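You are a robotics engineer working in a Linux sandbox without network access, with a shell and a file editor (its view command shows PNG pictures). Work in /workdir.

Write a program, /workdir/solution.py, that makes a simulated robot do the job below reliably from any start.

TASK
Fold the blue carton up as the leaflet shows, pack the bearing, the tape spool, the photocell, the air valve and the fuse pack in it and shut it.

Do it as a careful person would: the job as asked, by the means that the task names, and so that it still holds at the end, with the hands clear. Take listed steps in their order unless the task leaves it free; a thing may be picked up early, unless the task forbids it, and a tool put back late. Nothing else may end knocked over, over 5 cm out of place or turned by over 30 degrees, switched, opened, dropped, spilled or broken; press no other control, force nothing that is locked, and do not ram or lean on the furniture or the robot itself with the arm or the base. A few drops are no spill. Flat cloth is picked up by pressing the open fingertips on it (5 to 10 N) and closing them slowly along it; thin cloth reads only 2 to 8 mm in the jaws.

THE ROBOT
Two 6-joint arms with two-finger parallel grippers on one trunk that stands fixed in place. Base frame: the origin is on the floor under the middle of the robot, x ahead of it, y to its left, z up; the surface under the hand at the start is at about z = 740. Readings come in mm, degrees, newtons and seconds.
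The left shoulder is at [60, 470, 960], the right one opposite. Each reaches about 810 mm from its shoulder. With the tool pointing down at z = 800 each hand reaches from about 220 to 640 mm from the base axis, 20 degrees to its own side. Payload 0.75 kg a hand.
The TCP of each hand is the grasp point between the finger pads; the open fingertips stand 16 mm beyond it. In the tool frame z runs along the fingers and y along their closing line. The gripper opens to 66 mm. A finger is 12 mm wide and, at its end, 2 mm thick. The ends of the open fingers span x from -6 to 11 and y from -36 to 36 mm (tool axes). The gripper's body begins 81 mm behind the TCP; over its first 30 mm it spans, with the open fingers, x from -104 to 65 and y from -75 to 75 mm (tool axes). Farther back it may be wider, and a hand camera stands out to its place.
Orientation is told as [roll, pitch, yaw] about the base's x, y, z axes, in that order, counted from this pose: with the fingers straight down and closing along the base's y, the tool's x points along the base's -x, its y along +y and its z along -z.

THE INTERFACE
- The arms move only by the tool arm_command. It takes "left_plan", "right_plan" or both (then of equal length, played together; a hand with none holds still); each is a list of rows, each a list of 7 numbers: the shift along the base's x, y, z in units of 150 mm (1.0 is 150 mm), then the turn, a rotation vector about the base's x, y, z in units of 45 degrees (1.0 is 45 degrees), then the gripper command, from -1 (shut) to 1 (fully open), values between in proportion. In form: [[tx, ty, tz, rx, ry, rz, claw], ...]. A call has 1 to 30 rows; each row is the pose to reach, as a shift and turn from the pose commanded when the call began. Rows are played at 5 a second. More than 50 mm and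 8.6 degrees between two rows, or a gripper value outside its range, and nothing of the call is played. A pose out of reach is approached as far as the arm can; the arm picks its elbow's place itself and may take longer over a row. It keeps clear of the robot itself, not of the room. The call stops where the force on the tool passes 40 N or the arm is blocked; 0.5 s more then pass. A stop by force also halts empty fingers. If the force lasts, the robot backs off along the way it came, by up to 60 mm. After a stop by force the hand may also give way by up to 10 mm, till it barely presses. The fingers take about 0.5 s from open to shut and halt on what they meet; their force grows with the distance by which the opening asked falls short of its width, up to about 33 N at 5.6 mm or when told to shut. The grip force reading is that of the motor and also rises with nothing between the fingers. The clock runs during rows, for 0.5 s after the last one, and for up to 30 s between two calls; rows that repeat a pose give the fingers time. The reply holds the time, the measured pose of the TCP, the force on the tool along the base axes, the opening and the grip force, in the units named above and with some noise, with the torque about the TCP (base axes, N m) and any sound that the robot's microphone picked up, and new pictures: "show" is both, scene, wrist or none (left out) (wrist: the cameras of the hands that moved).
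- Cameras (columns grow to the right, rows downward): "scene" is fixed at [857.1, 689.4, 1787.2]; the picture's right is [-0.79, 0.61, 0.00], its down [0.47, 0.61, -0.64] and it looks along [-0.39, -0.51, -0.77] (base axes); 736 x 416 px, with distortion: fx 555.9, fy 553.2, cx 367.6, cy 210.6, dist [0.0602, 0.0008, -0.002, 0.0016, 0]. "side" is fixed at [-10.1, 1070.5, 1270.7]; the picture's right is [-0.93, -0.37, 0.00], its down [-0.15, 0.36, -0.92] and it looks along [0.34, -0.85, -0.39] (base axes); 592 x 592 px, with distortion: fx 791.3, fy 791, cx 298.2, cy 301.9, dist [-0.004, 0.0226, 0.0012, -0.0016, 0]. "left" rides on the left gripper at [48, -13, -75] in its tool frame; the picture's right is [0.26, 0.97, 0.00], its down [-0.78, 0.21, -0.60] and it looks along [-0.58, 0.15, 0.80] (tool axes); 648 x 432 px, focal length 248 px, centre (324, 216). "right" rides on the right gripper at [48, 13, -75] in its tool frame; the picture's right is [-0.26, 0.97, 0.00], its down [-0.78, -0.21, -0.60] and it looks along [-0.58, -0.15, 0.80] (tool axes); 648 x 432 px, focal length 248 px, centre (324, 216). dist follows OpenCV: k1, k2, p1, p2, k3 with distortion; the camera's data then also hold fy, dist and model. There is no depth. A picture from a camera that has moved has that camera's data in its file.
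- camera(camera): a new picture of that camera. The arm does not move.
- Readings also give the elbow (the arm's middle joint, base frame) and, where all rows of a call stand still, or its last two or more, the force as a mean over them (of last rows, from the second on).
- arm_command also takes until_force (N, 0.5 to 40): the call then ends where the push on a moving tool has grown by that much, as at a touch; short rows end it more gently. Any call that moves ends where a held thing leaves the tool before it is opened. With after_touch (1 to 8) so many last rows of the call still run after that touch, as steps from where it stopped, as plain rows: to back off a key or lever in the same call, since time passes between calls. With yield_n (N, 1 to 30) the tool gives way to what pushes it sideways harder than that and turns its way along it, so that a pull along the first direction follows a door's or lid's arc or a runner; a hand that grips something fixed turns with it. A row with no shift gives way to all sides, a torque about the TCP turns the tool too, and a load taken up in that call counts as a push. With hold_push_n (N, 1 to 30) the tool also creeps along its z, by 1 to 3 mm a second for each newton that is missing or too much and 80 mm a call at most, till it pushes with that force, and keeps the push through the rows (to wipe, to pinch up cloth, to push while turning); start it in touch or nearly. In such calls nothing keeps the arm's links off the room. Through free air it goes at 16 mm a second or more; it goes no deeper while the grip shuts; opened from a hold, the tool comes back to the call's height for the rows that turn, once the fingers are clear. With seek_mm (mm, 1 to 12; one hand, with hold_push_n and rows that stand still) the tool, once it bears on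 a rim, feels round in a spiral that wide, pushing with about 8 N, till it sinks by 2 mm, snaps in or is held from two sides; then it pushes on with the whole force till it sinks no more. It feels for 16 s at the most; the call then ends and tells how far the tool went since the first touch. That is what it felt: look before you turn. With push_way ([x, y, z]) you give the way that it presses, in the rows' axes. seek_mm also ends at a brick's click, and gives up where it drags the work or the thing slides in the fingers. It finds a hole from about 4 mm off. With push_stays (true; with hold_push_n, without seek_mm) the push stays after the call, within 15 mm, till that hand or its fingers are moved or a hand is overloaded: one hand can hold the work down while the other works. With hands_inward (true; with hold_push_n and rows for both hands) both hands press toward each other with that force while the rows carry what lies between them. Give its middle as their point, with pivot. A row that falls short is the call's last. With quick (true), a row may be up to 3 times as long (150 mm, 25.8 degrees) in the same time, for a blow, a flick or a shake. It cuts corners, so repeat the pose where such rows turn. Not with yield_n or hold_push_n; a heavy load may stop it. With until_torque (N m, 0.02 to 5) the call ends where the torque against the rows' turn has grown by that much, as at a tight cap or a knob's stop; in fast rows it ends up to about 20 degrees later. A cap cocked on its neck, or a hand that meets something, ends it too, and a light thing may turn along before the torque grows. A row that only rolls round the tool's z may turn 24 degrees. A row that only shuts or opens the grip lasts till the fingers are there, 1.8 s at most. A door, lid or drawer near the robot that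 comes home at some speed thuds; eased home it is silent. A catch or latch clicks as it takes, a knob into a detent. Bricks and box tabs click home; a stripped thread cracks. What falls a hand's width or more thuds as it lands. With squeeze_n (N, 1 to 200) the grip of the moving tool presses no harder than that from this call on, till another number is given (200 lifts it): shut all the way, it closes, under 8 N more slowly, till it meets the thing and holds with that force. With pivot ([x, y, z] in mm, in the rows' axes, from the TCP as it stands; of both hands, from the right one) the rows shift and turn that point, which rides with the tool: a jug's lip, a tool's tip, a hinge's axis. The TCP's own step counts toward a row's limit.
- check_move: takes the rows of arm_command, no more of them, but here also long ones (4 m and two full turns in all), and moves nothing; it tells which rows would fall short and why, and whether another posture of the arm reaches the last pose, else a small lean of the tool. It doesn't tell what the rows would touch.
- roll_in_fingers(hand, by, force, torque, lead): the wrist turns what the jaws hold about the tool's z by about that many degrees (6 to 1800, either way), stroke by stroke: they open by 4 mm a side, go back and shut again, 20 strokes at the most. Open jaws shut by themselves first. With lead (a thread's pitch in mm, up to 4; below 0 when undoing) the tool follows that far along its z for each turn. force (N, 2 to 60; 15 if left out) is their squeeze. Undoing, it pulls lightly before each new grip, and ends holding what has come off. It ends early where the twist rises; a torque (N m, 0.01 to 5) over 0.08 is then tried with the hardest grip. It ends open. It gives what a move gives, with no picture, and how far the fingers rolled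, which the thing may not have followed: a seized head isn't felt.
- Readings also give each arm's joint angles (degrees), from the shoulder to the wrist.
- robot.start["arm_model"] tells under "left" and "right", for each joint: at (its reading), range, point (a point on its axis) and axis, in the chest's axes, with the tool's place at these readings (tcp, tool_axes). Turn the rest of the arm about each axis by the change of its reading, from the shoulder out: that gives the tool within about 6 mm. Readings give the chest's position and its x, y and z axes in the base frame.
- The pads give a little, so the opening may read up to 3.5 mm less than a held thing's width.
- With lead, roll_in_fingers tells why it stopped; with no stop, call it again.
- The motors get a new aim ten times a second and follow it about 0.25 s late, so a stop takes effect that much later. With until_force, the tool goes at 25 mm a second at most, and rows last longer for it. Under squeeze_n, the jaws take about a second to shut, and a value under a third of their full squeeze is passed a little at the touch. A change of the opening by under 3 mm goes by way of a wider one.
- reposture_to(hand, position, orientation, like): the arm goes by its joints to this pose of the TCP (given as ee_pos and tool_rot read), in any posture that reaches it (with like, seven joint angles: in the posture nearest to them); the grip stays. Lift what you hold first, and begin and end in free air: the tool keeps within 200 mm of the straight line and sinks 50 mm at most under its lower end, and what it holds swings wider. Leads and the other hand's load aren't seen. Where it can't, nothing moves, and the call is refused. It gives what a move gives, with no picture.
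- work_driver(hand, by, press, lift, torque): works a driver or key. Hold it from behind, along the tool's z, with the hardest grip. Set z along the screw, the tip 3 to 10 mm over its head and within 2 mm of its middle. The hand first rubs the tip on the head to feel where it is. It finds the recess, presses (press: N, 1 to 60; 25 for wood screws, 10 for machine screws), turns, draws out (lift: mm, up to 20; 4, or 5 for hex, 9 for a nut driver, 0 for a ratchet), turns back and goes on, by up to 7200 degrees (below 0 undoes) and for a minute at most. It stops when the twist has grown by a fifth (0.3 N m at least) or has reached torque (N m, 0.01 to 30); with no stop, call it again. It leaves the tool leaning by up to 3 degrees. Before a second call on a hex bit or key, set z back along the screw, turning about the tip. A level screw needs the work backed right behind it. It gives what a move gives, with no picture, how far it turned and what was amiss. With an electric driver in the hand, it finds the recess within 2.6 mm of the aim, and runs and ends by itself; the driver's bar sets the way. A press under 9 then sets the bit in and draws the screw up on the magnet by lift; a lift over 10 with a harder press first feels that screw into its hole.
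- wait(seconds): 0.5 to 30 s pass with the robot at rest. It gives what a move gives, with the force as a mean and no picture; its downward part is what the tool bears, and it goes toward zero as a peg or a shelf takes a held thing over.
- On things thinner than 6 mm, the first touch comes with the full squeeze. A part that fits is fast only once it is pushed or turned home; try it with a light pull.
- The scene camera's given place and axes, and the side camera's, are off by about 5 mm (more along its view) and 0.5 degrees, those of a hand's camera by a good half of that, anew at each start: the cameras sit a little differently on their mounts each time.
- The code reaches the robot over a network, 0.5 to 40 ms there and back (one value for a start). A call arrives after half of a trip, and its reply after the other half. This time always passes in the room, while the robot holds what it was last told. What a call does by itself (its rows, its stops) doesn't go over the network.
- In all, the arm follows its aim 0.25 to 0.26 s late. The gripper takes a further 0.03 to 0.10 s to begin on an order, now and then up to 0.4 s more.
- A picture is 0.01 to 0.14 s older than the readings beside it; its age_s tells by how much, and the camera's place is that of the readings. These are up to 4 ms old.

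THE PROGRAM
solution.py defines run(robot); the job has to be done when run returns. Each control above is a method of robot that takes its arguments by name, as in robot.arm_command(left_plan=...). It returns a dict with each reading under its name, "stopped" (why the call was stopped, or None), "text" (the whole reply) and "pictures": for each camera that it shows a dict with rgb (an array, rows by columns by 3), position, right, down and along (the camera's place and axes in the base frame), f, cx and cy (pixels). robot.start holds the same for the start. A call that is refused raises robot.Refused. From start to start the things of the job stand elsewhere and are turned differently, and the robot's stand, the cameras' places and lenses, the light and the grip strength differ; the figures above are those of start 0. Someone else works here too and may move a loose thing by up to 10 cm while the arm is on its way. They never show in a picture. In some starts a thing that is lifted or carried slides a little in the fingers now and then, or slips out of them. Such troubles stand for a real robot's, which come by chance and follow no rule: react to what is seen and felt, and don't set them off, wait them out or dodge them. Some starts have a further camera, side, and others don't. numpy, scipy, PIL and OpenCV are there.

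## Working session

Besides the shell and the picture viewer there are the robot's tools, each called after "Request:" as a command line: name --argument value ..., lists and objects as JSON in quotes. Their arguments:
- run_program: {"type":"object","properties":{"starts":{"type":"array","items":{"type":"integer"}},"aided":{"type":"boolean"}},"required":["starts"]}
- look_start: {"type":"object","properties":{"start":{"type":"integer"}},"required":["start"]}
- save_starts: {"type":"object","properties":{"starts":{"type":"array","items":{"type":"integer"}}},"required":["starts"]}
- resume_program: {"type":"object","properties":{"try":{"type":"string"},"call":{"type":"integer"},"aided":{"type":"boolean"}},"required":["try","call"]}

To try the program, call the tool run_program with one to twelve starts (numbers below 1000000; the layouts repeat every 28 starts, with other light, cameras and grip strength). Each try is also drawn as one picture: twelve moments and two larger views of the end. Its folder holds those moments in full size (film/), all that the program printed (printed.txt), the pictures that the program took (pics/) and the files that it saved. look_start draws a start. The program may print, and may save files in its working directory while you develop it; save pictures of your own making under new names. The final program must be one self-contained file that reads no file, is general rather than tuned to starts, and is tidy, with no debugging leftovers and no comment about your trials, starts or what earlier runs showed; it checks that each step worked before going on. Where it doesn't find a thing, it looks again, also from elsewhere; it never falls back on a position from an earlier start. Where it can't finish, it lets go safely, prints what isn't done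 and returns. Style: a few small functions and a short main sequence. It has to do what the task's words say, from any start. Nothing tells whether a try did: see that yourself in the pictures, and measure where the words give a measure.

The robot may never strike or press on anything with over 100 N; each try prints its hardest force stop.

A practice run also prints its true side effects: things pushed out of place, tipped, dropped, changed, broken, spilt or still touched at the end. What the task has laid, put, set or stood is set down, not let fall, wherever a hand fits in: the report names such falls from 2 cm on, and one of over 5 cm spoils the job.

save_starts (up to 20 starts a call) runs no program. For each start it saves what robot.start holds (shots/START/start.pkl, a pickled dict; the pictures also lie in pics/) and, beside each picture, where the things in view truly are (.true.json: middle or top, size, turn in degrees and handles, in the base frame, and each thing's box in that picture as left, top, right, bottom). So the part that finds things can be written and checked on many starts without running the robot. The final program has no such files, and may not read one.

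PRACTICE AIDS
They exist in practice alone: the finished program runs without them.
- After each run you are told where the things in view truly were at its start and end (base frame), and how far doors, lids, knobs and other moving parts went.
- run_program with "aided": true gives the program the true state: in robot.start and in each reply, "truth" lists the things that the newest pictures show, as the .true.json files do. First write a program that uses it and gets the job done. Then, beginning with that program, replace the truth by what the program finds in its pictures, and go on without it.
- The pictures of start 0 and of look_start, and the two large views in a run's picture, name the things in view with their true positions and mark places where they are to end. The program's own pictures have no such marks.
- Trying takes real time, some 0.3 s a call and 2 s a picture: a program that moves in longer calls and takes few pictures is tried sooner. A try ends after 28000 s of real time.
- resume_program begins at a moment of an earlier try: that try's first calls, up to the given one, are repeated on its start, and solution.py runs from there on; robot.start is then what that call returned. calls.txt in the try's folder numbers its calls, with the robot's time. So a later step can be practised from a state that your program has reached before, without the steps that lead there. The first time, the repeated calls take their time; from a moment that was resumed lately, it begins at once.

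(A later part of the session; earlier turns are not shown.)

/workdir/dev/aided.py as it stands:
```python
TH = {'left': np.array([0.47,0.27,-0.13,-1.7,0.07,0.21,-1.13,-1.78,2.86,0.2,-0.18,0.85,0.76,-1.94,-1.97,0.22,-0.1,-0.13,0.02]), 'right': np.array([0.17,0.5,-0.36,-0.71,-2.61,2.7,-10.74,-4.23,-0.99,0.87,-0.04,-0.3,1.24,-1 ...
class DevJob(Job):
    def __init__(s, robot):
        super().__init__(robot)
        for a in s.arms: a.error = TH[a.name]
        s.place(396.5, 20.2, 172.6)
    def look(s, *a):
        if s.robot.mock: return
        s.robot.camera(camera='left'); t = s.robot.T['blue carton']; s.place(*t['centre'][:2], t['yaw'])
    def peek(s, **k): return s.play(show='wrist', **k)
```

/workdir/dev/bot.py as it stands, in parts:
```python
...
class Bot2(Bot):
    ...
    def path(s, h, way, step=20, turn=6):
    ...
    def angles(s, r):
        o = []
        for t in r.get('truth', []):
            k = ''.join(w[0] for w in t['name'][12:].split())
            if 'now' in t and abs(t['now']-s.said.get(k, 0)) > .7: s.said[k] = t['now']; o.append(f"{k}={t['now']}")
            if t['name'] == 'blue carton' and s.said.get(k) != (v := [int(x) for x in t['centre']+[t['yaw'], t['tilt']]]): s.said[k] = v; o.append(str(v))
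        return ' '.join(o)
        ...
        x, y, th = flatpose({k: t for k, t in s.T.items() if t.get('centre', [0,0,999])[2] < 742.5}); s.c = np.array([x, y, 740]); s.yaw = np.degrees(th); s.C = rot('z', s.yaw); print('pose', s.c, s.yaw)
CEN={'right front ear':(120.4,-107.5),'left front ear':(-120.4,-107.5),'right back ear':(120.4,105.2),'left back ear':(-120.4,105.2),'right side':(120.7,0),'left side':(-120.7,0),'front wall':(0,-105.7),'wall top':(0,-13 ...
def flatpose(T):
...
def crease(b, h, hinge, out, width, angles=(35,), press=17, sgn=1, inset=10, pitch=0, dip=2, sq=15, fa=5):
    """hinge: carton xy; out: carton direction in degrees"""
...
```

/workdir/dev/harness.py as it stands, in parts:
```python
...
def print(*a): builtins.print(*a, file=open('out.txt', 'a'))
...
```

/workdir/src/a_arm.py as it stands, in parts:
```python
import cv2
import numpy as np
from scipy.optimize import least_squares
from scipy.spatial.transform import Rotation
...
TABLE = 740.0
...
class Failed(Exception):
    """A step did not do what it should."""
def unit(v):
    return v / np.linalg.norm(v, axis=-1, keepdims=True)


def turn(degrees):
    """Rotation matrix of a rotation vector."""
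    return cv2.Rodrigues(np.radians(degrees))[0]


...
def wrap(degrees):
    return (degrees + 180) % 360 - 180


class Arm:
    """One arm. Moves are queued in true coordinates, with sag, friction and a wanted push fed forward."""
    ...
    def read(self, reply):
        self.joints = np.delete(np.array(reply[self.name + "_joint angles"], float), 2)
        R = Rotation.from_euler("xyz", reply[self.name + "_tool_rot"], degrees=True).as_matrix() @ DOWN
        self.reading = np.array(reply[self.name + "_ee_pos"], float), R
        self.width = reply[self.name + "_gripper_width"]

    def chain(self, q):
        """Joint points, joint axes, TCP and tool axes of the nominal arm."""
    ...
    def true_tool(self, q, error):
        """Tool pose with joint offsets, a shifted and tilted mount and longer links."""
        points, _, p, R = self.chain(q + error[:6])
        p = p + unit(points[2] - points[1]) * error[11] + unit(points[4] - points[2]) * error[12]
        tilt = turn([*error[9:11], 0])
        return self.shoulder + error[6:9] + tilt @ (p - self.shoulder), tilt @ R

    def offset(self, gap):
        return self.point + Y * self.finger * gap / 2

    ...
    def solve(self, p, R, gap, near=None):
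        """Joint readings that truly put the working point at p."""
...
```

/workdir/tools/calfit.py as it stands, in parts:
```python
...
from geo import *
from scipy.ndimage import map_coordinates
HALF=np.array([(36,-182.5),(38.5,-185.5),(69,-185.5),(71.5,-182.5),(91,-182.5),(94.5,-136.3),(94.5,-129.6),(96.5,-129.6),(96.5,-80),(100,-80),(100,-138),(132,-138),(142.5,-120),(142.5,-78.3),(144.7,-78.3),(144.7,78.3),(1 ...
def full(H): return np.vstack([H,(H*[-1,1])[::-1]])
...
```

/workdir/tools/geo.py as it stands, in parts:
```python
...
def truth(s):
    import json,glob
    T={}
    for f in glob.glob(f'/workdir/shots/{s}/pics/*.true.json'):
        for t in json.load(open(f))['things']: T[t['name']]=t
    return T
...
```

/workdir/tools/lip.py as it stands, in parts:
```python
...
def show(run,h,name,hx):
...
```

View /workdir/tmp/m.png

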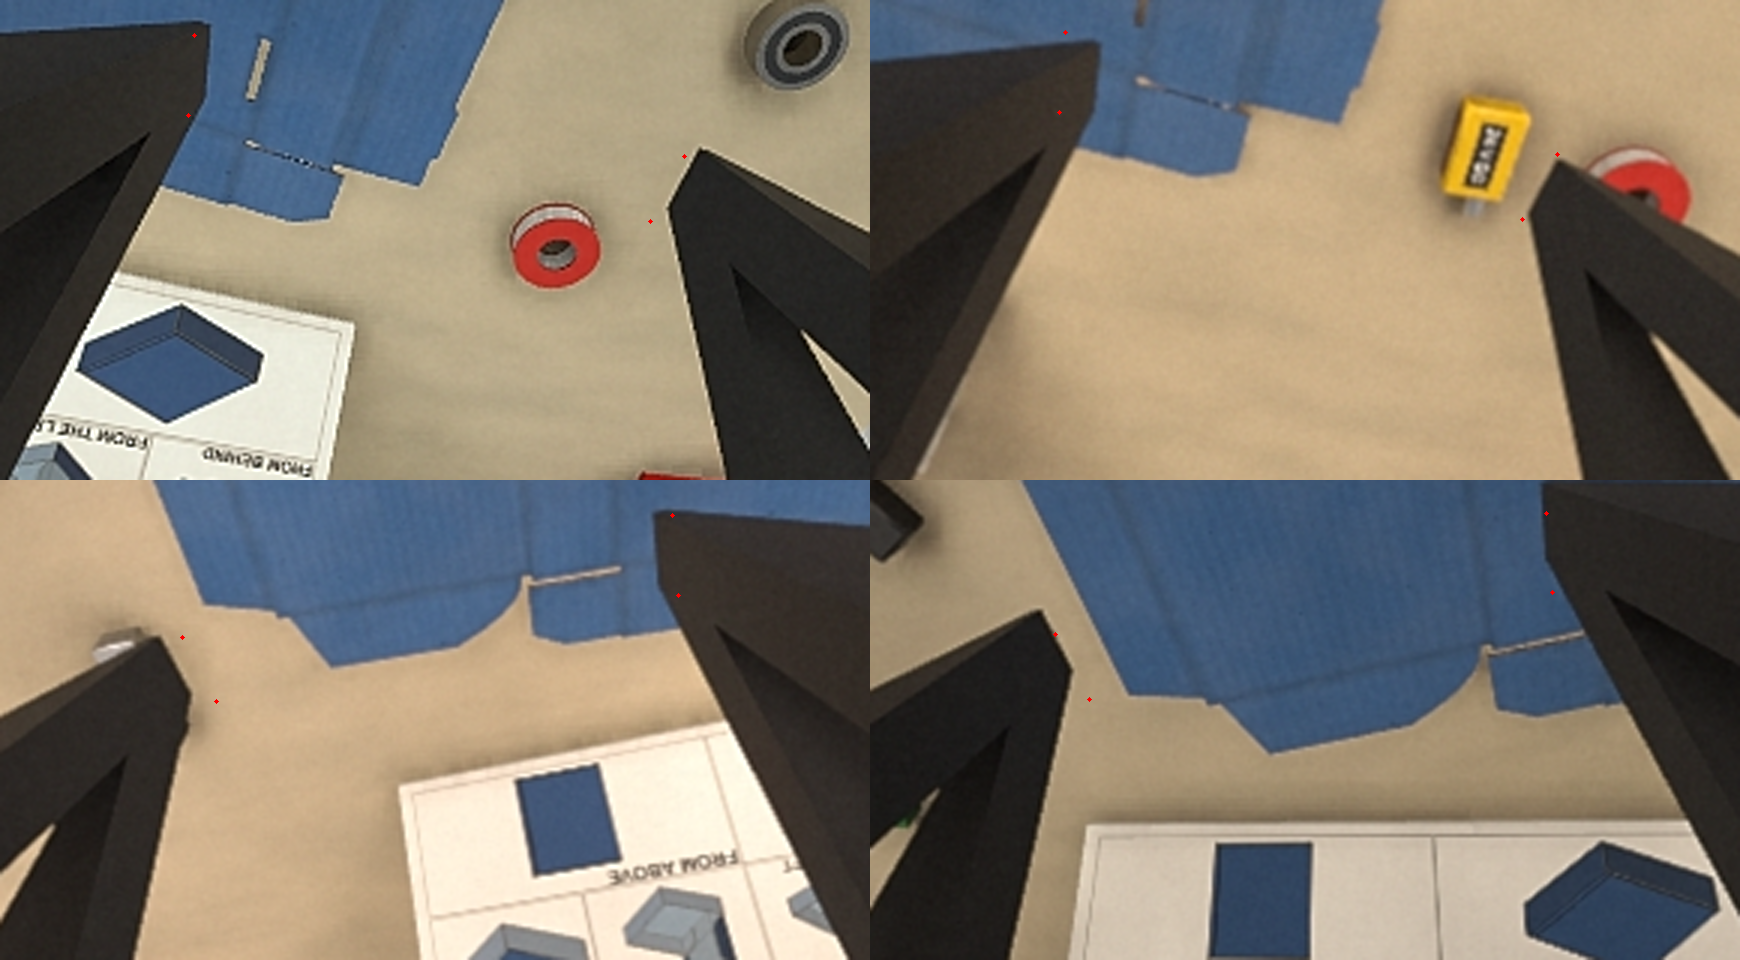

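```bash
cd /workdir && cat > src/b_see.py <<'EOF'


def grid(*axes):
    return np.stack(np.meshgrid(*axes, indexing="ij"), -1).astype(float)


def along(line, step):
    """Points spaced along a polyline, clear of its corners, and the direction at each."""
    pairs = [(a + unit(b - a) * s, unit(b - a)) for a, b in zip(line, line[1:])
             for s in np.arange(step / 2, np.linalg.norm(b - a) - step / 3, step)]
    return np.array(pairs).transpose(1, 0, 2)


def sample(image, pixels):
    return map_coordinates(image, [pixels[..., 1], pixels[..., 0]], order=1, output=float)


class View:
    """A picture with its camera, and which of its pixels are carton blue, and which table or cut card."""

    def __init__(self, picture):
        self.position = np.array(picture["position"], float)
        self.axes = np.array([picture[key] for key in ("right", "down", "along")], float).T
        self.lens = np.array([[picture["f"], 0, picture["cx"]], [0, picture.get("fy", picture["f"]), picture["cy"]], Z])
        rgb = cv2.undistort(picture["rgb"], self.lens, np.array(picture.get("dist", np.zeros(5)), float))
        self.rgb = cv2.GaussianBlur(rgb.astype(np.float32), (0, 0), 0.7) + 8
        red, _, blue = self.rgb.transpose(2, 0, 1)
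        self.tint, self.blue, self.warm = blue - red, blue > 1.55 * red, (red > 1.1 * blue) & (red > 85)

    def project(self, points):
        p = (points - self.position) @ self.axes @ self.lens.T
        return p[..., :2] / np.maximum(p[..., 2:], 1e-3)

    def rays(self, pixels):
        return np.insert(pixels, 2, 1, -1) @ np.linalg.inv(self.lens).T @ self.axes.T

    def lift(self, pixels, height):
        """The points, so high above the table, that these pixels show."""
        rays = self.rays(pixels)
        return self.position + rays * (TABLE + height - self.position[2]) / np.minimum(rays[..., 2:], -1e-3)

    def normals(self, points, tangents):
        return unit(self.project(points + tangents) - self.project(points)) @ [[0, -1], [1, 0]]

    def blue_ends(self, pixels, normals, reach):
        """How far along each normal the blue ends, and whether it does."""
        steps = np.arange(-reach - 2, reach + 3)
        line = pixels[:, None] + steps[:, None] * normals[:, None]
        tint, blue, warm = (sample(image, line) for image in (self.tint, self.blue, self.warm))
        steps, drop = steps[2:-2], np.maximum(tint[:, 1:-3] - tint[:, 3:-1], 0.01)
        score = drop * (blue[:, :-4] > 0.5) * (warm[:, 4:] > 0.5) / (1 + 2 * abs(steps) / reach)
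        drop = drop ** 2 * (abs(steps - steps[score.argmax(1), None]) <= 2)
        return drop @ steps / drop.sum(1), score.max(1) > 0


def camera_shift(arm, views):
    """How far the hand's camera sits from its given place, by the outline of the open fingers."""
    view, (p, R) = views[-1], arm.reading
    light = np.log(np.clip(np.max([v.rgb.max(2) for v in views], 0), 60, 130))
    finger = np.array([[-9, 33, -4], [-1.5, 33, 16], [9.5, 33, 16], [9.5, 35, 16], [12.8, 41.2, -4]])
    points, tangents = np.hstack([along(finger, 2), along(finger[::-1] * [1, -1, 1], 2)]) @ R.T
    across, best = view.normals(p + points, tangents), 0 * Z
    for step, width in ((1.2, 2.5), (0.2, 1)):
        shifts = best + step * grid(*[np.arange(-9, 10)] * 3).reshape(-1, 3)
        pixels = view.project(p + points - (shifts @ R.T)[:, None])
        best = shifts[(sample(light, pixels + width * across) - sample(light, pixels - width * across)).sum(1).argmax()]
    return best


def blank():
    """The carton's panels: name, parent and outline in the flat blank. An outline begins and ends on its crease."""
    middle = [("base", "base", [[96.5, -81.6], [96.5, 81.6]]),
              ("front wall", "base", [[96.5, -81.6], [96.5, -129.6]]),
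              ("wall top", "front wall", [[94.5, -129.6], [93.9, -136.3]]),
              ("inner wall", "wall top", [[93.9, -136.3], [91.1, -182.7], [71.6, -182.7], [69.1, -185.7],
                                          [38.5, -185.7], [36.1, -182.7]]),
              ("back wall", "base", [[96.5, 81.6], [96.5, 129.7]]),
              ("lid", "back wall", [[92, 129.7], [92, 282.9]]),
              ("flap", "lid", [[86.8, 282.9], [74.9, 322.4]])]
    panels = [(name, parent, half + [[-x, y] for x, y in half[::-1]]) for name, parent, half in middle]
    for where, sign in (("near", 1), ("far", -1)):
        panels += [(f"{where} {name}", parent, np.array(outline) * [sign, 1]) for name, parent, outline in (
            ("side", "base", [[96.5, -78.3], [144.7, -78.3], [144.7, 78.3], [96.5, 78.3]]),
            ("front ear", where + " side", [[100, -78.3], [100, -138], [133, -138], [142.8, -118], [142.8, -78.3]]),
            ("back ear", where + " side", [[100, 78.3], [100, 135], [132.3, 135], [142.5, 115], [142.5, 78.3]]),
            ("wing", "lid", [[92, 136.7], [105.5, 142.2], [118, 156], [131.4, 180.6], [131.4, 261], [92, 276.5]]))]
    return [(name, parent, np.insert(np.array(outline, float), 2, 1.5, 1)) for name, parent, outline in panels]


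class Carton:
    """The carton's shape in its own frame, and the edges that a camera sees of it."""

    def __init__(self):
        self.names, parents, self.outlines = zip(*blank())
        self.parents, self.angles = [self.names.index(name) for name in parents], np.zeros(len(parents))
        self.labels, self.hinges, rims = np.full((700, 700), -1, np.int16), [], []
        for i, outline in enumerate(self.outlines):
            cv2.fillPoly(self.labels, [np.round(outline[:, :2] + 350).astype(np.int32)], i)
            axis = unit(outline[0] - outline[-1])
            sense = np.sign(np.cross(axis, outline.mean(0) - outline[0])[2])
            self.hinges.append(axis * sense)
            points, tangents = along(np.vstack([outline, outline[:1]]), 4)
            rims.append((np.full(len(points), i), points, tangents * sense))
        self.owner, self.points, self.tangents = map(np.concatenate, zip(*rims))
        self.cut = self.panel_at(self.points + 2 * np.cross(self.tangents, Z)) < 0

    def __getitem__(self, name):
        return self.angles[self.names.index(name)]

    def __setitem__(self, name, angle):
        self.angles[self.names.index(name)] = angle

    def panel_at(self, points):
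        column, row = np.clip(np.round(points[..., :2] + 350), 0, 699).astype(int).T
        return self.labels[row, column].T

    def family(self, names):
        """Which panels are these or hang on them."""
        family = np.isin(self.names, names)
        for i, parent in enumerate(self.parents):
            family[i] |= family[parent]
        return family

    def frames(self, angles):
        R, t = np.tile(np.eye(3), (len(angles), 1, 1)), np.zeros((len(angles), 3))
        for i, (parent, outline) in enumerate(zip(self.parents[1:], self.outlines[1:]), 1):
            R[i] = R[parent] @ turn(self.hinges[i] * angles[i])
            t[i] = t[parent] + (R[parent] - R[i]) @ outline[0]
        return R, t

    def bent(self, points, owner, angles):
        R, t = self.frames(angles)
        return np.einsum("nab,nb->na", R[owner], points) + t[owner]

    def hits(self, eye, rays):
        """For each panel and ray, at what multiple of the ray they meet."""
        depths = []
        for i, (R, t) in enumerate(zip(*self.frames(self.angles))):
            start, ways = (eye - t) @ R, rays @ R
            depth = (1.5 - start[2]) / (ways[:, 2] + 1e-9)
            depths.append(np.where((depth > 0) & (self.panel_at(start + depth[:, None] * ways) == i), depth, np.inf))
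        return np.array(depths)

    def edges(self, view, panels):
        """Where the blue of these panels should end: flat points, their panels, pixels and outward normals."""
        R, t = self.frames(self.angles)
        chosen = panels[self.owner]
        owner = self.owner[chosen]
        height = (np.einsum("na,na->n", view.position - t, R[:, :, 2]) - 1.5)[owner, None]
        flat = self.points[chosen] + 1.5 * np.sign(height) * Z
        points = self.bent(flat, owner, self.angles)
        tangents = np.einsum("nab,nb->na", R[owner], self.tangents[chosen])
        pixels = view.project(points)
        normals = -view.normals(points, tangents) * np.sign(height * np.linalg.det(view.axes))
        seen = (self.hits(view.position, points - view.position).min(0) > 0.98) & (abs(height[:, 0]) > 6)
        seen &= self.cut[chosen] | np.isinf(self.hits(view.position, view.rays(pixels + 4 * normals)).min(0))
        return flat[seen], owner[seen], pixels[seen], normals[seen]

    def measure(self, view, name, angles):
        """Set a crease to the angle at which its panel's edges fit the picture best; tell how many do."""
        scores = []
        for self[name] in angles:
            off, found = view.blue_ends(*self.edges(view, np.isin(self.names, name))[2:], 5)
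            scores.append((found / (1 + (off / 2.5) ** 2)).sum())
        self[name] = angles[np.argmax(scores)]
        return max(scores)


def carton_frame(pose):
    """Origin and axes of the carton's frame: X toward the robot, Y toward the lid, Z up from the table."""
    R = turn(Z * pose[2])
    return np.array([*pose[:2], TABLE]), R * [-np.sign(R[0, 0]), 1, 1]


class Tracker(Rig):
    """Keeps one estimate of both arms' errors and the carton's pose, and corrects it by each picture of the carton."""

    def __init__(self, robot):
        super().__init__(robot)
        self.carton = Carton()
        arm = [1, 1, 1, 2.5, 2.5, 2.5, 5, 5, 3, .5, .5, 2, 2, .4, .4, .7, .3, .3, .3]
        self.doubt = np.diag(np.r_[arm, arm, 1, 1, 1] ** 2)

    def place(self, pose, wobble=0 * Z):
        self.pose = np.array(pose, float)
        origin, self.axes = carton_frame(self.pose)
        self.origin = origin - wobble
        self.front, self.back = self.arms if self.axes[1, 1] < 0 else self.arms[::-1]

    def fit(self, arm, view, panels, moved):
        """Fit the estimate to the edges of these panels, and give the view in the carton's frame."""
        carton, own = self.carton, 19 * self.arms.index(arm)

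        def placed(x):
            origin, axes = carton_frame(x[38:41])
            local = arm.true_view(view, x[own:own + 19], x[41:47])
            local.position, local.axes = (local.position - origin) @ axes, axes.T @ local.axes
            return local
        x = x0 = np.r_[self.arms[0].error, self.arms[1].error, self.pose, np.zeros(6), carton.angles]
        doubt = np.diag(np.r_[np.zeros(38), moved, moved, moved / 3, WOBBLE, np.where(carton.angles, 3, 0.05)] ** 2)
        doubt[:41, :41] += self.doubt
        prior = np.linalg.inv(doubt)
        for reach in (40, 30, 20, 14, 9, 6, 4, 4)[0 if moved > 8 else 2:]:
            flat, owner, pixels, normals = carton.edges(placed(x), panels)
            off, found = view.blue_ends(pixels, normals, reach)
            if found.sum() < 15:
                raise Failed("the carton is not where it was expected")
            J = approx_fprime(x, lambda x: (placed(x).project(carton.bent(flat, owner, x[47:])) * normals).sum(1), 1e-4)
            weighed = J.T * found / (1 + (4 * off / reach) ** 2) / (0.7 + reach / 4) ** 2
            x = x + np.linalg.solve(prior + weighed @ J, weighed @ off - prior @ (x - x0))
        self.stats = found.sum(), (found & (abs(off) < 1.5)).sum(), x[41:47]  # dev
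        self.arms[0].error, self.arms[1].error = x[:19], x[19:38]
        self.doubt = np.linalg.inv(prior + weighed @ J)[:41, :41]
        carton.angles = np.where(carton.angles, x[47:], 0)
        self.place(x[38:41], x[41:44])
        return placed(x)
WOBBLE = [.8, .8, .8, .2, .2, .2]
EOF
python3 - <<'EOF'
s=open('/workdir/src/a_arm.py').read()
s=s.replace("import cv2\n","import copy\n\nimport cv2\n").replace("from scipy.optimize import least_squares","from scipy.ndimage import map_coordinates\nfrom scipy.optimize import approx_fprime")
s=s.replace('''    def offset(self, gap):''','''    def true_view(self, view, error, wobble=np.zeros(6)):
        """A view of this hand's camera, from where that truly is. The wobble shifts and turns the hand further."""
        (p0, R0), (p, R) = self.chain(self.joints)[2:], self.true_tool(self.joints, error)
        R, view = turn(wobble[3:]) @ R, copy.copy(view)
        view.position = p + wobble[:3] + R @ ((view.position - p0) @ R0 + error[13:16])
        view.axes = R @ turn(error[16:]) @ R0.T @ view.axes
        return view

    def offset(self, gap):''')
open('/workdir/src/a_arm.py','w').write(s)
EOF
cat > tools/lib.py <<'EOF'
import pickle,glob,sys,time
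exec(open('/workdir/src/a_arm.py').read()+open('/workdir/src/b_see.py').read())
np.set_printoptions(precision=1, suppress=True, linewidth=200)
def start(n): return pickle.load(open(f'/workdir/shots/{n}/start.pkl','rb'))
def log(r): return pickle.load(open(glob.glob(f'/workdir/runs/{r}*')[0]+'/log.pkl','rb'))
class Dummy:
    def __init__(s,r): s.start=r
EOF
cat > tmp/t1.py <<'EOF'
exec(open('/workdir/tools/lib.py').read())
import scipy;print(scipy.__version__)
S=[];T=[]
for n in range(28):
    r=start(n)
    for h in('left','right'):
        a=Arm(h,r);v=View(r['pictures'][h]);t=time.time();s=camera_shift(a,[v]);S.append(s)
        if n in(3,15):
            print(n,h,s,time.time()-t);p,R=a.reading
            im=cv2.resize(r['pictures'][h]['rgb'][130:290,180:470,::-1],None,fx=2.5,fy=2.5,interpolation=cv2.INTER_CUBIC)
            finger = np.array([[-9, 33, -4], [-1.5, 33, 16], [9.5, 33, 16], [9.5, 35, 16], [12.8, 41.2, -4]])
            for m in(1,-1):
              for P in along(finger*[1,m,1],2)[0]:
                u=(v.project(p+R@(P-s))-[180,130])*2.5+.75;cv2.circle(im,tuple(int(round(x)) for x in u),1,(0,0,255),-1)
            T.append(im)
S=np.array(S);print(S[::2].mean(0),S[1::2].mean(0),S.std(0))
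cv2.imwrite('tmp/m.png',np.vstack([np.hstack(T[:2]),np.hstack(T[2:])]))
print({k:v[13:] for k,v in pickle.load(open('tmp/th.pkl','rb')).items()})
EOF
python3 tmp/t1.py
```

```text
1.16.1
3 left [-2.2 -1.4 -0.2] 0.12885069847106934
3 right [-2.   2.6  1.4] 0.10023283958435059
15 left [ 0.  -2.2  1.6] 0.10788345336914062
15 right [-4.4  0.4 -0. ] 0.10340571403503418
[0.5 0.3 0.9] [-0.6 -0.   1.4] [2.4 2.  3.3]
{(3, 'left'): array([-1.9, -2. ,  0.2, -0.1, -0.1,  0. ]), (3, 'right'): array([-1.3,  2.6,  1.4, -0. , -0.4, -0. ]), (15, 'left'): array([ 2.4, -3.7, -4.6,  0. , -0.2, -0.1]), (15, 'right'): array([-4.6, -0.1,  0.2,  0.1, -0. , -0. ])}
```

View /workdir/tmp/m.png

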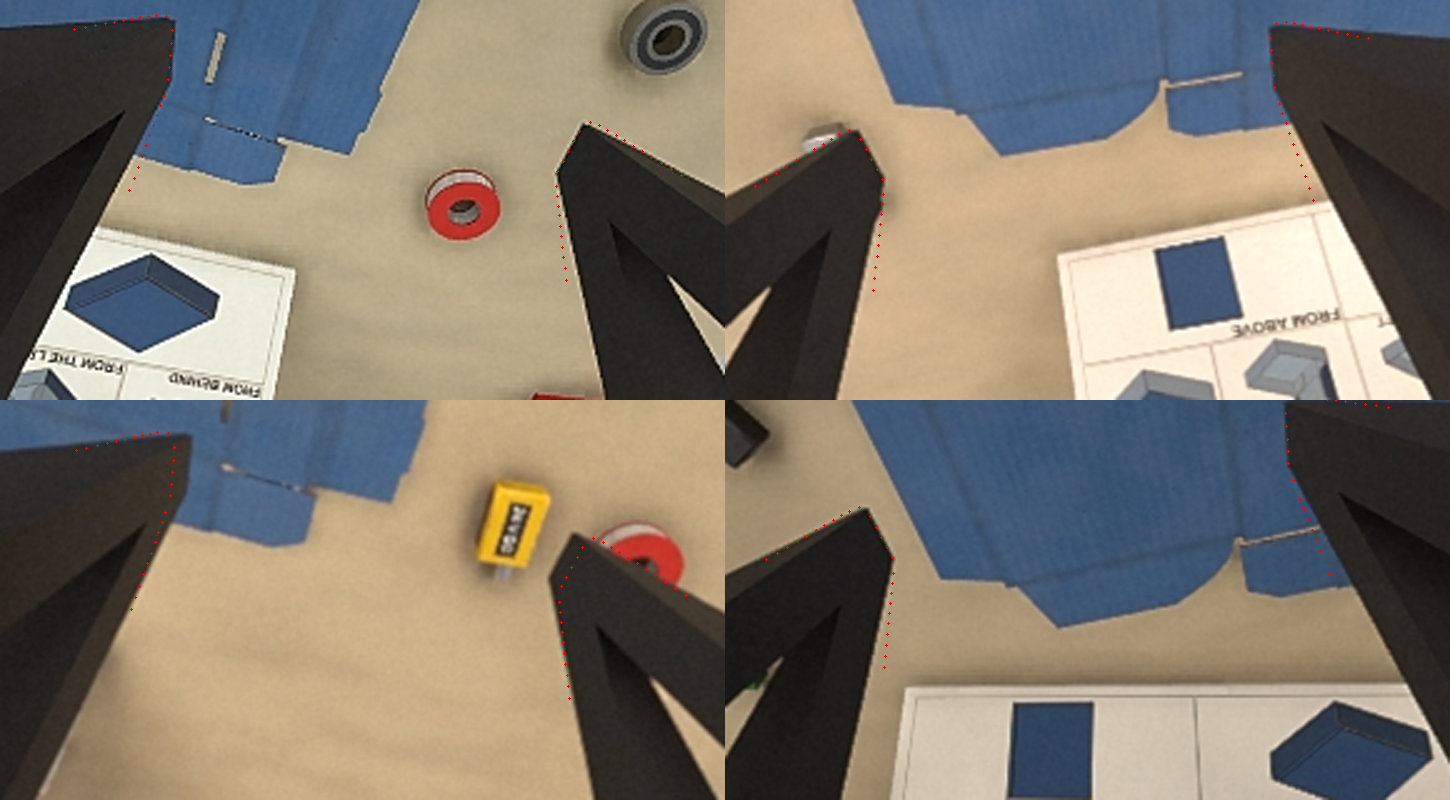

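```bash
cd /workdir && cat > tmp/t1.py <<'EOF'
exec(open('/workdir/tools/lib.py').read())
from scipy.optimize import minimize
D=[]
for n in range(28):
    r=start(n)
    for h in('left','right'):
        a=Arm(h,r);v=View(r['pictures'][h]);p,R=a.chain(a.joints)[2:];v.position=(v.position-p)@R;v.axes=R.T@v.axes
        D.append((v,np.log(np.clip(v.rgb.max(2),60,130))))
print(np.mean([v.position for v,_ in D[::2]],0),np.std([v.position for v,_ in D[::2]],0),np.mean([v.position for v,_ in D[1::2]],0))
def model(m):
    f=np.array([[m[0],33,-4],[m[1],33,m[6]],[m[2],33,m[6]],[m[2],m[3],m[6]],[m[4],m[5],-4]]);P=[];T=[]
    for g in(f,f[::-1]*[1,-1,1]):
        for a,b in zip(g,g[1:]):
            L=np.linalg.norm(b-a);k=10 if L>15 else 5 if L>6 else 0
            for s in (np.arange(k)+.5)/max(k,1): P.append(a+(b-a)*s);T.append(unit(b-a))
    return np.array(P),np.array(T)
def sc(d,P,T,S,w):
    v,l=d;n=v.normals(P,T);u=v.project(P-S[:,None]);return (sample(l,u+w*n)-sample(l,u-w*n)).sum(1)
m=np.array([-5.5,-1.5,9.5,35,12.8,41.2,16])
for it in range(4):
    P,T=model(m);S=[]
    for d in D:
        b=0*Z
        for step,w in((1.2,2.5),(.25,1.2)):
            g=b+step*grid(*[np.arange(-9,10)]*3).reshape(-1,3);b=g[sc(d,P,T,g,w).argmax()]
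        S.append(b)
    S=np.array(S);print(m,S[::2].mean(0),S[1::2].mean(0),S.std(0),S[[6,7,30,31]].ravel())
    def f(m):
        P,T=model(m);return -sum(sc(d,P,T,s[None],1.2)[0] for d,s in zip(D,S))
    r=minimize(f,m,method='Powell',options=dict(maxiter=2),bounds=[(x-2,x+2) for x in m]);m=r.x;print(r.fun)
EOF
python3 tmp/t1.py
```

```text
[ 48.2 -12.8 -74. ] [0.2 0.2 0.2] [ 48.2  12.9 -74.2]
[-5.5 -1.5  9.5 35.  12.8 41.2 16. ] [ 0.6  0.1 -0.1] [-0.8  0.   1.1] [2.4 1.9 2.6] [-1.9 -1.4 -0.3 -2.4  2.4  1.4  2.1 -3.6 -5.2 -5.   0.   0.2]
-1636.5630688770964
[-5.  -1.3  8.5 34.7 13.3 41.5 16.4] [ 0.7  0.1 -0.2] [-0.8 -0.1  1.2] [2.4 1.9 2.6] [-1.9 -1.4 -0.5 -2.6  2.1  2.2  1.9 -3.3 -4.8 -5.   0.   0.1]
-1664.507289493777
[-4.9 -1.3  8.4 34.8 13.2 41.7 16.4] [ 0.7  0.1 -0.2] [-0.8 -0.1  1.1] [2.4 1.9 2.6] [-1.9 -1.4 -0.5 -2.6  2.1  2.2  1.9 -3.1 -4.2 -5.   0.   0.1]
-1667.5894670693667
[-4.9 -1.2  8.4 34.9 13.2 41.8 16.4] [ 0.7  0.1 -0.2] [-0.8 -0.1  1.1] [2.4 1.9 2.6] [-1.9 -1.4 -0.5 -2.6  2.1  2.2  1.9 -3.1 -4.2 -5.   0.   0.1]
-1669.4452515850426
```

```bash
cd /workdir && python3 - <<'EOF'
s=open('/workdir/src/b_see.py').read()
s=s.replace("views[-1], arm.reading","views[-1], arm.chain(arm.joints)[2:]").replace("[[-9, 33, -4], [-1.5, 33, 16], [9.5, 33, 16], [9.5, 35, 16], [12.8, 41.2, -4]]","[[-4.9, 33, -4], [-1.2, 33, 16.3], [8.4, 33, 16.3], [8.4, 34.9, 16.3], [13.2, 41.8, -4]]")
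open('/workdir/src/b_see.py','w').write(s)
EOF
cat >> tools/lib.py <<'EOF'
def draw(t,v,panels=None,txt=''):
    im=np.clip(v.rgb-8,0,255).astype(np.uint8)[...,::-1].copy()
    _,_,u,n=t.carton.edges(v,np.ones(15,bool) if panels is None else panels);off,f=v.blue_ends(u,n,4)
    for a,ok in zip(u,f):
        if abs(a).max()<2000: cv2.circle(im,tuple(int(round(x)) for x in a),1,(0,255,0) if ok else (0,0,255),-1)
    cv2.putText(im,txt,(4,420),0,.6,(0,255,255));return im
def mont(T,cols,sc=1):
    T=[cv2.resize(t,None,fx=sc,fy=sc,interpolation=cv2.INTER_AREA) for t in T]
    h=max(t.shape[0] for t in T);w=max(t.shape[1] for t in T);M=np.zeros((h*-(-len(T)//cols),w*cols,3),np.uint8)
    for i,t in enumerate(T): M[i//cols*h:,i%cols*w:][:t.shape[0],:t.shape[1]]=t
    cv2.imwrite('/workdir/tmp/m.png',M)
def tname(n): return 'blue carton '+n.replace('near','right').replace('far','left').replace('wing','lid wing').replace('flap','lid flap')
EOF
cat > tmp/t2.py <<'EOF'
exec(open('/workdir/tools/lib.py').read());exec(open('/workdir/dev/aided.py').read().split('\n')[0])
L={e['n']:e for e in log('033')};t=Tracker(Dummy(start(3)));t.doubt/=50
for a in t.arms:a.error=TH[a.name].copy()
t.place((398,10,178));T=[];TT={}
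for n,h,names in((13,1,[]),(17,1,['near side']),(21,1,['near side','near back ear','near front ear']),(31,1,['far side','far back ear','far front ear']),(35,1,['far side','far back ear']),(38,1,['near side','near back ear']),(44,0,['far side','far front ear']),(47,0,['far side']),(50,0,['near side','near front ear']),(53,0,['near side'])):
    r=L[n]['r'];a=t.arms[h]
    if a.name not in r['pictures']: continue
    a.read(r);v=View(r['pictures'][a.name]);t0=time.time()
    v=t.fit(a,v,~t.carton.family(names),3);t1=time.time();TT.update({x['name']:x for x in r['truth']});o=[]
    for k in names:
        s=t.carton.measure(v,k,np.arange(-60 if 'ear' in k else 0,112,3.));o.append(f"{k} {t.carton[k]:.0f}/{TT.get(tname(k),{}).get('now')} s{s:.0f}")
    print(n,t.pose,t.stats,TT['blue carton']['centre'],TT['blue carton']['yaw'],o,round(t1-t0,1),round(time.time()-t1,1));T.append(draw(t,v,txt=str(n)))
mont(T[1:7],3,.8)
EOF
python3 tmp/t2.py | sed 's/np.int64//g'
```

```text
17 [400.   10.  177.6] ((71), (71), array([-0.1,  0. ,  0.1,  0. ,  0. ,  0. ])) [402.0, 10.0, 741.0] 178.0 ['near side 57/56.6 s21'] 0.2 0.1
21 [406.1  13.1 177.3] ((85), (69), array([-0.3, -0.1,  0.5,  0. , -0.1,  0. ])) [402.0, 11.0, 741.0] 178.0 ['near side 81/83.8 s24', 'near back ear -60/-37.8 s0', 'near front ear 84/-37.8 s15'] 0.3 0.3
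31 [404.2  12.8 178.3] ((35), (34), array([ 0.1,  0. ,  0. ,  0. , -0. , -0. ])) [402.0, 11.0, 741.0] 177.0 ['far side 81/77.8 s25', 'far back ear 0/-10.5 s1', 'far front ear -6/-10.5 s3'] 0.2 0.3
35 [401.5  13.8 177.4] ((77), (76), array([ 0.1, -0. ,  0.4, -0.1,  0. ,  0. ])) [402.0, 10.0, 741.0] 177.0 ['far side 24/64.5 s19', 'far back ear 84/84.3 s2'] 0.3 0.2
38 [401.4  13.2 177.6] ((45), (33), array([ 0. ,  0. ,  0.3,  0. , -0. , -0. ])) [402.0, 10.0, 741.0] 177.0 ['near side -51/82.4 s19', 'near back ear -60/90.5 s0'] 0.2 0.2
44 [402.7  14.  176.5] ((50), (38), array([-0. , -0. , -0.2,  0. , -0. ,  0. ])) [402.0, 12.0, 741.0] 177.0 ['far side 18/64.8 s20', 'far front ear 84/82.4 s1'] 0.2 0.2
47 [404.   14.2 177.2] ((32), (31), array([-0.1, -0. ,  0.1, -0. ,  0. , -0. ])) [402.0, 12.0, 741.0] 177.0 ['far side 78/78.3 s20'] 0.3 0.1
50 [400.6  14.3 176.7] ((79), (67), array([ 0.1, -0. , -0.3, -0.1,  0. ,  0. ])) [402.0, 12.0, 741.0] 177.0 ['near side -27/69.0 s18', 'near front ear -60/87.2 s0'] 0.3 0.2
53 [404.   13.4 177.1] ((104), (91), array([-0.2,  0. ,  0.5,  0. , -0.1, -0. ])) [402.0, 12.0, 741.0] 177.0 ['near side 81/84.6 s9'] 0.3 0.1
```

View /workdir/tmp/m.png

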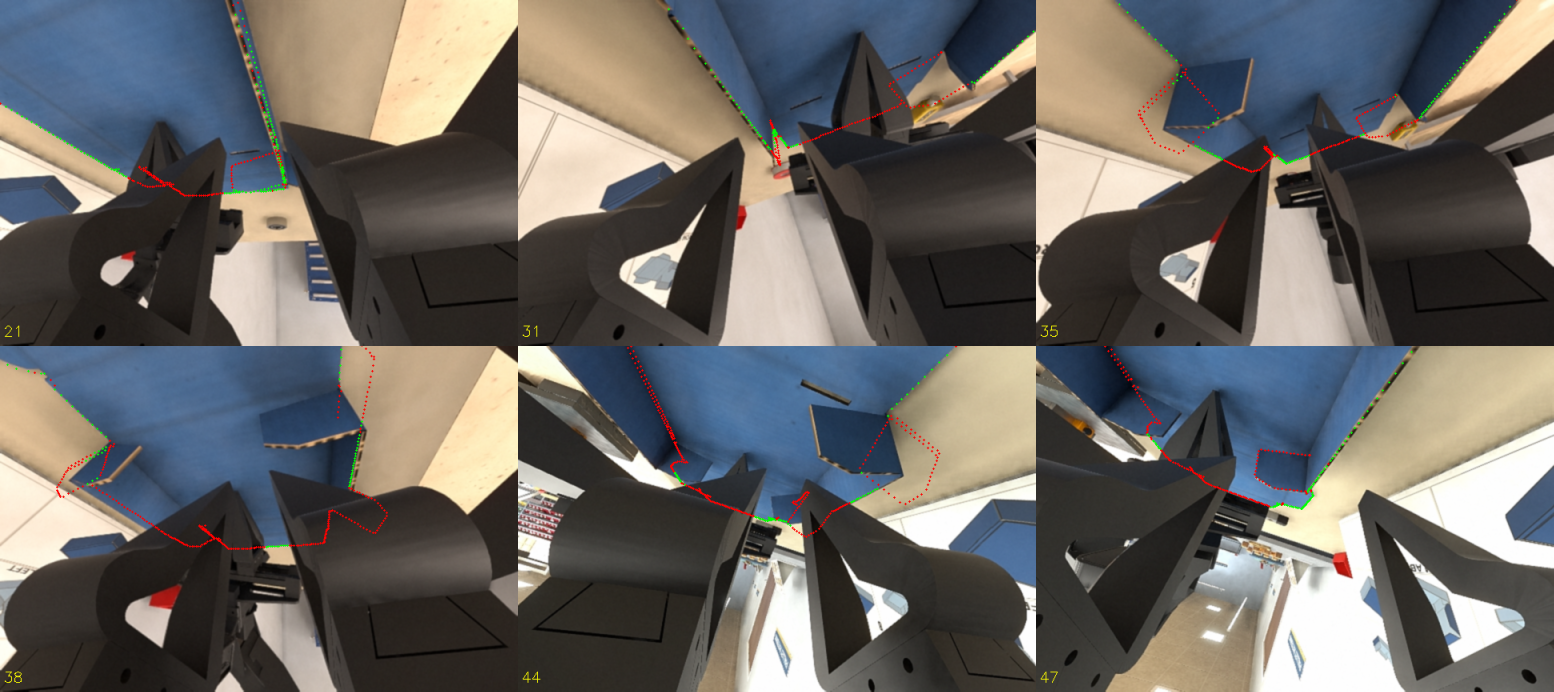

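```bash
cd /workdir && python3 - <<'EOF'
s=open('/workdir/src/b_see.py').read()
a=s.index("    def edges(self");
s=s[:a]+'''    def edges(self, view, chosen=slice(None)):
        """Where the blue should end in a view: points of the flat blank, their panels, pixels and outward normals."""
        owner = self.owner[chosen]
        R, t = (frame[owner] for frame in self.frames(self.angles))
        eye = np.einsum("na,nab->nb", view.position - t, R) - self.points[chosen]
        flat = self.points[chosen] + 1.5 * np.sign(eye) * Z
        points = self.bent(flat, owner, self.angles)
        pixels = view.project(points)
        normals = view.normals(points, np.einsum("nab,nb->na", R, self.tangents[chosen]))
        normals *= -np.sign(eye[:, 2:] * np.linalg.det(view.axes))
        cut = self.cut[chosen] & ((unit(eye) * np.cross(self.tangents[chosen], Z)).sum(1) > 0.3)
        free = np.isinf(self.hits(view.position, view.rays(pixels + 4 * normals)).min(0))
        seen = (cut | free) & (self.hits(view.position, points - view.position).min(0) > 0.98)
        return flat[seen], owner[seen], pixels[seen], normals[seen]

    def agreement(self, view, chosen=slice(None)):
        """How many points of the edges the picture bears out, less those that it contradicts."""
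        _, _, pixels, normals = self.edges(view, chosen)
        off, found = view.blue_ends(pixels, normals, 8)
        line = pixels[:, None] + np.arange(-8, 9)[:, None] * normals[:, None]
        plain = np.maximum(sample(view.blue, line).min(1), sample(view.warm, line).min(1))
        return (found / (1 + (off / 6) ** 2) - plain).sum()

    def measure(self, view, ranges):
        """Set the creases named to those of their angles that agree best with the picture."""
        chosen = self.family(list(ranges))[self.owner]
        creases = [self.names.index(name) for name in ranges]
        trials = grid(*ranges.values()).reshape(-1, len(ranges))
        scores = []
        for self.angles[creases] in trials:
            scores.append(self.agreement(view, chosen))
        self.angles[creases] = trials[np.argmax(scores)]
        self.score = max(scores)  # dev


def carton_frame(pose):
    """Origin and axes of the carton's frame: X toward the robot, Y toward the lid, Z up from the table."""
    R = turn(Z * pose[2])
    return np.array([*pose[:2], TABLE]), R * [-np.sign(R[0, 0]), 1, 1]


class Tracker(Rig):
    """Keeps one estimate of the arms' errors and the carton's pose and creases, corrected by each picture."""

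    def __init__(self, robot):
        super().__init__(robot)
        self.carton = Carton()
        arm = [1, 1, 1, 2.5, 2.5, 2.5, 5, 5, 3, .5, .5, 2, 2, .5, .4, .8, .3, .3, .3]
        self.doubt = np.diag(np.r_[arm, arm, np.full(18, 0.05)] ** 2)

    def place(self, pose, wobble=0 * Z):
        self.pose = np.array(pose, float)
        origin, self.axes = carton_frame(self.pose)
        self.origin = origin - wobble
        self.front, self.back = self.arms if self.axes[1, 1] < 0 else self.arms[::-1]

    def fit(self, arm, view, ranges={}, moved=2):
        """Fit the estimate to a view. The carton may have moved so far, and the creases named within their ranges."""
        carton, own = self.carton, 19 * self.arms.index(arm)

        def placed(x):
            origin, axes = carton_frame(x[38:41])
            local = arm.true_view(view, x[own:own + 19], x[56:])
            local.position, local.axes = (local.position - origin) @ axes, axes.T @ local.axes
            return local

        def state():
            return np.r_[self.arms[0].error, self.arms[1].error, self.pose, carton.angles, np.zeros(6)]
        if ranges:
            carton.measure(placed(state()), ranges)
        creases = 6 * np.isin(carton.names, list(ranges)) + (abs(carton.angles) > 5)
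        doubt = np.diag(np.r_[np.zeros(38), moved, moved, moved / 3, creases, WOBBLE] ** 2)
        doubt[:56, :56] += self.doubt
        x, x0, prior = state(), state(), np.linalg.inv(doubt)
        for reach in (40, 30, 20, 14, 9, 6, 4, 4)[0 if moved > 8 else 2:]:
            flat, owner, pixels, normals = carton.edges(placed(x))
            off, found = view.blue_ends(pixels, normals, reach)
            if found.sum() < 15:
                raise Failed("the carton is not where it was expected")
            J = approx_fprime(x, lambda x: (placed(x).project(carton.bent(flat, owner, x[41:56])) * normals).sum(1), 1e-4)
            weighed = J.T * found / (1 + (4 * off / reach) ** 2) / (0.7 + reach / 4) ** 2
            x = x + np.linalg.solve(prior + weighed @ J, weighed @ off - prior @ (x - x0))
            carton.angles = x[41:56]
        self.stats = int(found.sum()), round(carton.agreement(placed(x))), x[56:]  # dev
        self.arms[0].error, self.arms[1].error = x[:19], x[19:38]
        self.doubt = np.linalg.inv(prior + weighed @ J)[:56, :56]
        self.place(x[38:41], x[56:59])
        return placed(x)
WOBBLE = [.8, .8, .8, .2, .2, .2]
'''
open('/workdir/src/b_see.py','w').write(s)
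s=open('/workdir/tools/lib.py').read().replace("v,np.ones(15,bool) if panels is None else panels","v");open('/workdir/tools/lib.py','w').write(s)
EOF
cat > tmp/t2.py <<'EOF'
exec(open('/workdir/tools/lib.py').read());exec(open('/workdir/dev/aided.py').read().split('\n')[0])
L={e['n']:e for e in log('033')};t=Tracker(Dummy(start(3)));t.doubt/=50
for a in t.arms:a.error=TH[a.name].copy()
t.place((398,10,178));T=[];TT={}
for n,h,names in((17,1,['near side']),(21,1,['near side']),(31,1,['far side']),(35,1,['far side','far back ear']),(38,1,['near side','near back ear']),(44,0,['far side','far front ear']),(47,0,['far side']),(50,0,['near side','near front ear']),(53,0,['near side'])):
    r=L[n]['r'];a=t.arms[h]
    a.read(r);v=View(r['pictures'][a.name]);t0=time.time()
    v=t.fit(a,v,{k:range(-60 if ' ear' in k else 48 if len(names)>1 else 0,103,6) for k in names});t1=time.time();TT.update({x['name']:x for x in r['truth']});o=[]
    for k in names: o.append(f"{k} {t.carton[k]:.0f}/{TT.get(tname(k),{}).get('now')} s{t.carton.score:.0f}")
    print(n,t.pose,t.stats,TT['blue carton']['centre'],TT['blue carton']['yaw'],o,round(t1-t0,1));T.append(draw(t,v,txt=str(n)))
mont(T[1:7],3,.8)
EOF
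python3 tmp/t2.py
```

```text
17 [399.9  10.  178. ] (123, 118, array([-0.3,  0. ,  0.2, -0. ,  0. ,  0. ])) [402.0, 10.0, 741.0] 178.0 ['near side 57/56.6 s30'] 0.3
21 [400.9  10.3 178. ] (153, 138, array([-0.1, -0. ,  0.1, -0. ,  0. ,  0. ])) [402.0, 11.0, 741.0] 178.0 ['near side 84/83.8 s33'] 0.3
31 [400.5  10.5 177.6] (67, 19, array([ 0.1, -0. , -0.1, -0.1, -0. ,  0. ])) [402.0, 11.0, 741.0] 177.0 ['far side 78/77.8 s5'] 0.3
35 [399.9   9.7 177.5] (144, 114, array([ 0.1,  0.1,  0.2, -0.2, -0. , -0. ])) [402.0, 10.0, 741.0] 177.0 ['far side 64/64.5 s42', 'far back ear 82/84.3 s42'] 0.9
38 [400.    9.7 177.7] (122, 120, array([-0. , -0. ,  0.5, -0. ,  0. , -0. ])) [402.0, 10.0, 741.0] 177.0 ['near side 83/82.4 s35', 'near back ear 90/90.5 s35'] 1.0
44 [402.7  10.5 177. ] (130, 120, array([-0.2, -0.1, -0.3, -0.1, -0.1,  0. ])) [402.0, 12.0, 741.0] 177.0 ['far side 66/64.8 s43', 'far front ear 84/82.4 s43'] 1.0
47 [403.3  10.7 177. ] (108, 107, array([-0.1, -0. ,  0. ,  0. , -0. ,  0. ])) [402.0, 12.0, 741.0] 177.0 ['far side 80/78.3 s32'] 0.3
50 [401.8  10.4 177.4] (122, 118, array([ 0.2, -0. , -0.5, -0.1,  0. , -0. ])) [402.0, 12.0, 741.0] 177.0 ['near side 70/69.0 s33', 'near front ear 88/87.2 s33'] 1.0
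53 [404.9  10.8 176.6] (165, 157, array([-0.4, -0.1,  0.6,  0. , -0.1,  0. ])) [402.0, 12.0, 741.0] 177.0 ['near side 81/84.6 s36'] 0.3
```

```bash
cd /workdir && python3 - <<'EOF'
s=open('/workdir/src/b_see.py').read()
s=s.replace('''def carton_frame(pose):''','''def posed(points, poses):
    """The points of a thing on the table, for each of its poses (x, y, yaw)."""
    flat = (points[:, 0] + 1j * points[:, 1]) * np.exp(1j * np.radians(poses[:, 2:])) + poses[:, :1] + 1j * poses[:, 1:2]
    return np.stack([flat.real, flat.imag, 0 * flat.real + TABLE + points[:, 2]], -1)


def best_of(score, trials):
    trials = trials.reshape(-1, 3)
    return trials[np.concatenate([score(part) for part in np.array_split(trials, len(trials) // 3000 + 1)]).argmax()]


def find_carton(carton, views):
    """The pose at which the carton, folded as it is, covers the most blue and the least table."""
    inset = carton.points - 5 * np.cross(carton.tangents, Z)
    keep = (np.arange(len(inset)) % np.where(carton.cut, 4, 16)) == 0
    points = carton.bent(inset[keep], carton.owner[keep], carton.angles)

    def score(poses):
        return sum(sample(view.blue - 1.0 * view.warm, view.project(posed(points, poses))).sum(1) for view in views)
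    rough = [best_of(score, grid(range(270, 560, 16), range(-290, 300, 16), range(yaw - 84, yaw + 85, 8))) for yaw in (0, 180)]
    fine = np.array([best_of(score, pose + grid(range(-16, 17, 4), range(-20, 21, 4), range(-6, 7, 2))) for pose in rough])
    carton.dbg = score(fine), len(points)  # dev
    return best_of(score, fine)


def carton_frame(pose):''')
s=s.replace('''        shifts = best + step * grid(*[np.arange(-9, 10)] * 3).reshape(-1, 3)
        pixels = view.project(p + points - (shifts @ R.T)[:, None])
        best = shifts[(sample(light, pixels + width * across) - sample(light, pixels - width * across)).sum(1).argmax()]
''','''        def contrast(shifts):
            pixels = view.project(p + points - (shifts @ R.T)[:, None])
            return (sample(light, pixels + width * across) - sample(light, pixels - width * across)).sum(1)
        best = best_of(contrast, best + step * grid(*[range(-9, 10)] * 3))
''')
open('/workdir/src/b_see.py','w').write(s)
EOF
cat > tmp/t3.py <<'EOF'
exec(open('/workdir/tools/lib.py').read());sys.path[:0]=['tools'];import geo
for n in range(28):
    c=Carton();t=time.time();p=find_carton(c,[View(start(n)['pictures']['scene'])]);x,y,a=geo.flatpose(geo.truth(n))
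    print(n,np.r_[p[:2]-[x,y],wrap(p[2]-np.degrees(a))].round(),c.dbg[0].round(),end=' | ' if n%3<2 else '\n')
print(c.dbg[1],time.time()-t)
EOF
python3 tmp/t3.py
```

```text
0 [ -2. -11.   0.] [131. 155.] | 1 [ 4.  8. -0.] [130. 165.] | 2 [-6. -3.  0.] [121. 151.]
3 [  2. -10.  -1.] [125. 140.] | 4 [-6. -8. -1.] [132. 161.] | 5 [-115. -116.  171.] [121. 116.]
6 [ 2. -4.  1.] [152. 182.] | 7 [-7.  1. -1.] [111. 117.] | 8 [ -4. -22.  -1.] [127. 153.]
9 [ -55. -123.  170.] [118. 111.] | 10 [ 6.  2. -1.] [131. 169.] | 11 [-16. -24. -15.] [120. 121.]
12 [11. -1. -0.] [128. 158.] | 13 [ -4. -18.   1.] [140. 173.] | 14 [9. 7. 1.] [134. 177.]
15 [  6. -10.  -0.] [111. 134.] | 16 [11.  5. -1.] [128. 152.] | 17 [ -2. -19.   0.] [146. 180.]
18 [-3. -4. -1.] [142. 176.] | 19 [-27.  -7. -11.] [120. 121.] | 20 [ -7. 137. 180.] [105. 110.]
21 [-2.  1.  1.] [144. 174.] | 22 [ -51. -123.  177.] [101.  95.] | 23 [5. 2. 1.] [134. 172.]
24 [-10.   0.   0.] [117. 131.] | 25 [-4.  3.  1.] [111. 119.] | 26 [11.  0.  0.] [128. 112.]
27 [-5.  5. -0.] [124. 149.] | 189 0.5500767230987549
```

```bash
cd /workdir && cat > tmp/t4.py <<'EOF'
exec(open('/workdir/tools/lib.py').read());sys.path[:0]=['tools'];import geo
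c=Carton();T=[]
for cam in('scene','left','right'):
  o=[];w=[]
  for n in range(28):
    v=View(start(n)['pictures'][cam]);x,y,a=geo.flatpose(geo.truth(n));P=posed(c.points*[.7,.8,1],np.array([[x,y,np.degrees(a)]]))[0];u=v.project(P)
    col=np.stack([sample(v.rgb[...,i],u) for i in range(3)],1);col=col[col[:,2]>1.3*col[:,0]];o.append(np.median(col,0))
    u=v.project(posed(c.points*[1.3,1.3,1],np.array([[x,y,np.degrees(a)]]))[0]);col=np.stack([sample(v.rgb[...,i],u) for i in range(3)],1);w.append(np.median(col[(col[:,0]>col[:,2])&(col[:,0]>90)],0))
    if cam=='scene' and n in(5,9,19,22):
        im=(v.rgb-8).astype(np.uint8)[...,::-1].copy();im[v.blue]=255,0,0;im[v.warm]//=np.uint8([2,1,1]);p=find_carton(c,[v])
        for a in v.project(posed(c.points[c.cut],p[None])[0]): cv2.circle(im,tuple(int(x) for x in a),1,(0,0,255),-1)
        T.append(im)
  o=np.array(o);w=np.array(w);print(cam,np.sort(o[:,2]/o[:,0])[[0,1,14,-1]],np.sort(o[:,2])[[0,14,-1]],'table',np.sort(100*w[:,0]/w[:,2])[[0,1,14,-1]],np.sort(w[:,0])[[0,14,-1]])
mont(T,4,.55)
EOF
python3 tmp/t4.py
```

```text
scene [1.7 1.8 1.9 2.2] [ 67.8 118.9 144.9] table [118.1 122.9 132.5 149.3] [101.4 158.  184.5]
left [1.7 1.8 2.  nan] [ 88.2 125.1   nan] table [119.8 120.  133.1   nan] [121.7 168.7   nan]
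right [1.7 1.7 2.  2.1] [102.1 130.1 150.3] table [122.3 123.2 129.9 145.8] [148.8 170.6 229.9]
numpy/_core/fromnumeric.py:3860: RuntimeWarning: Mean of empty slice.
  return _methods._mean(a, axis=axis, dtype=dtype,
numpy/_core/_methods.py:136: RuntimeWarning: invalid value encountered in divide
  ret = um.true_divide(
```

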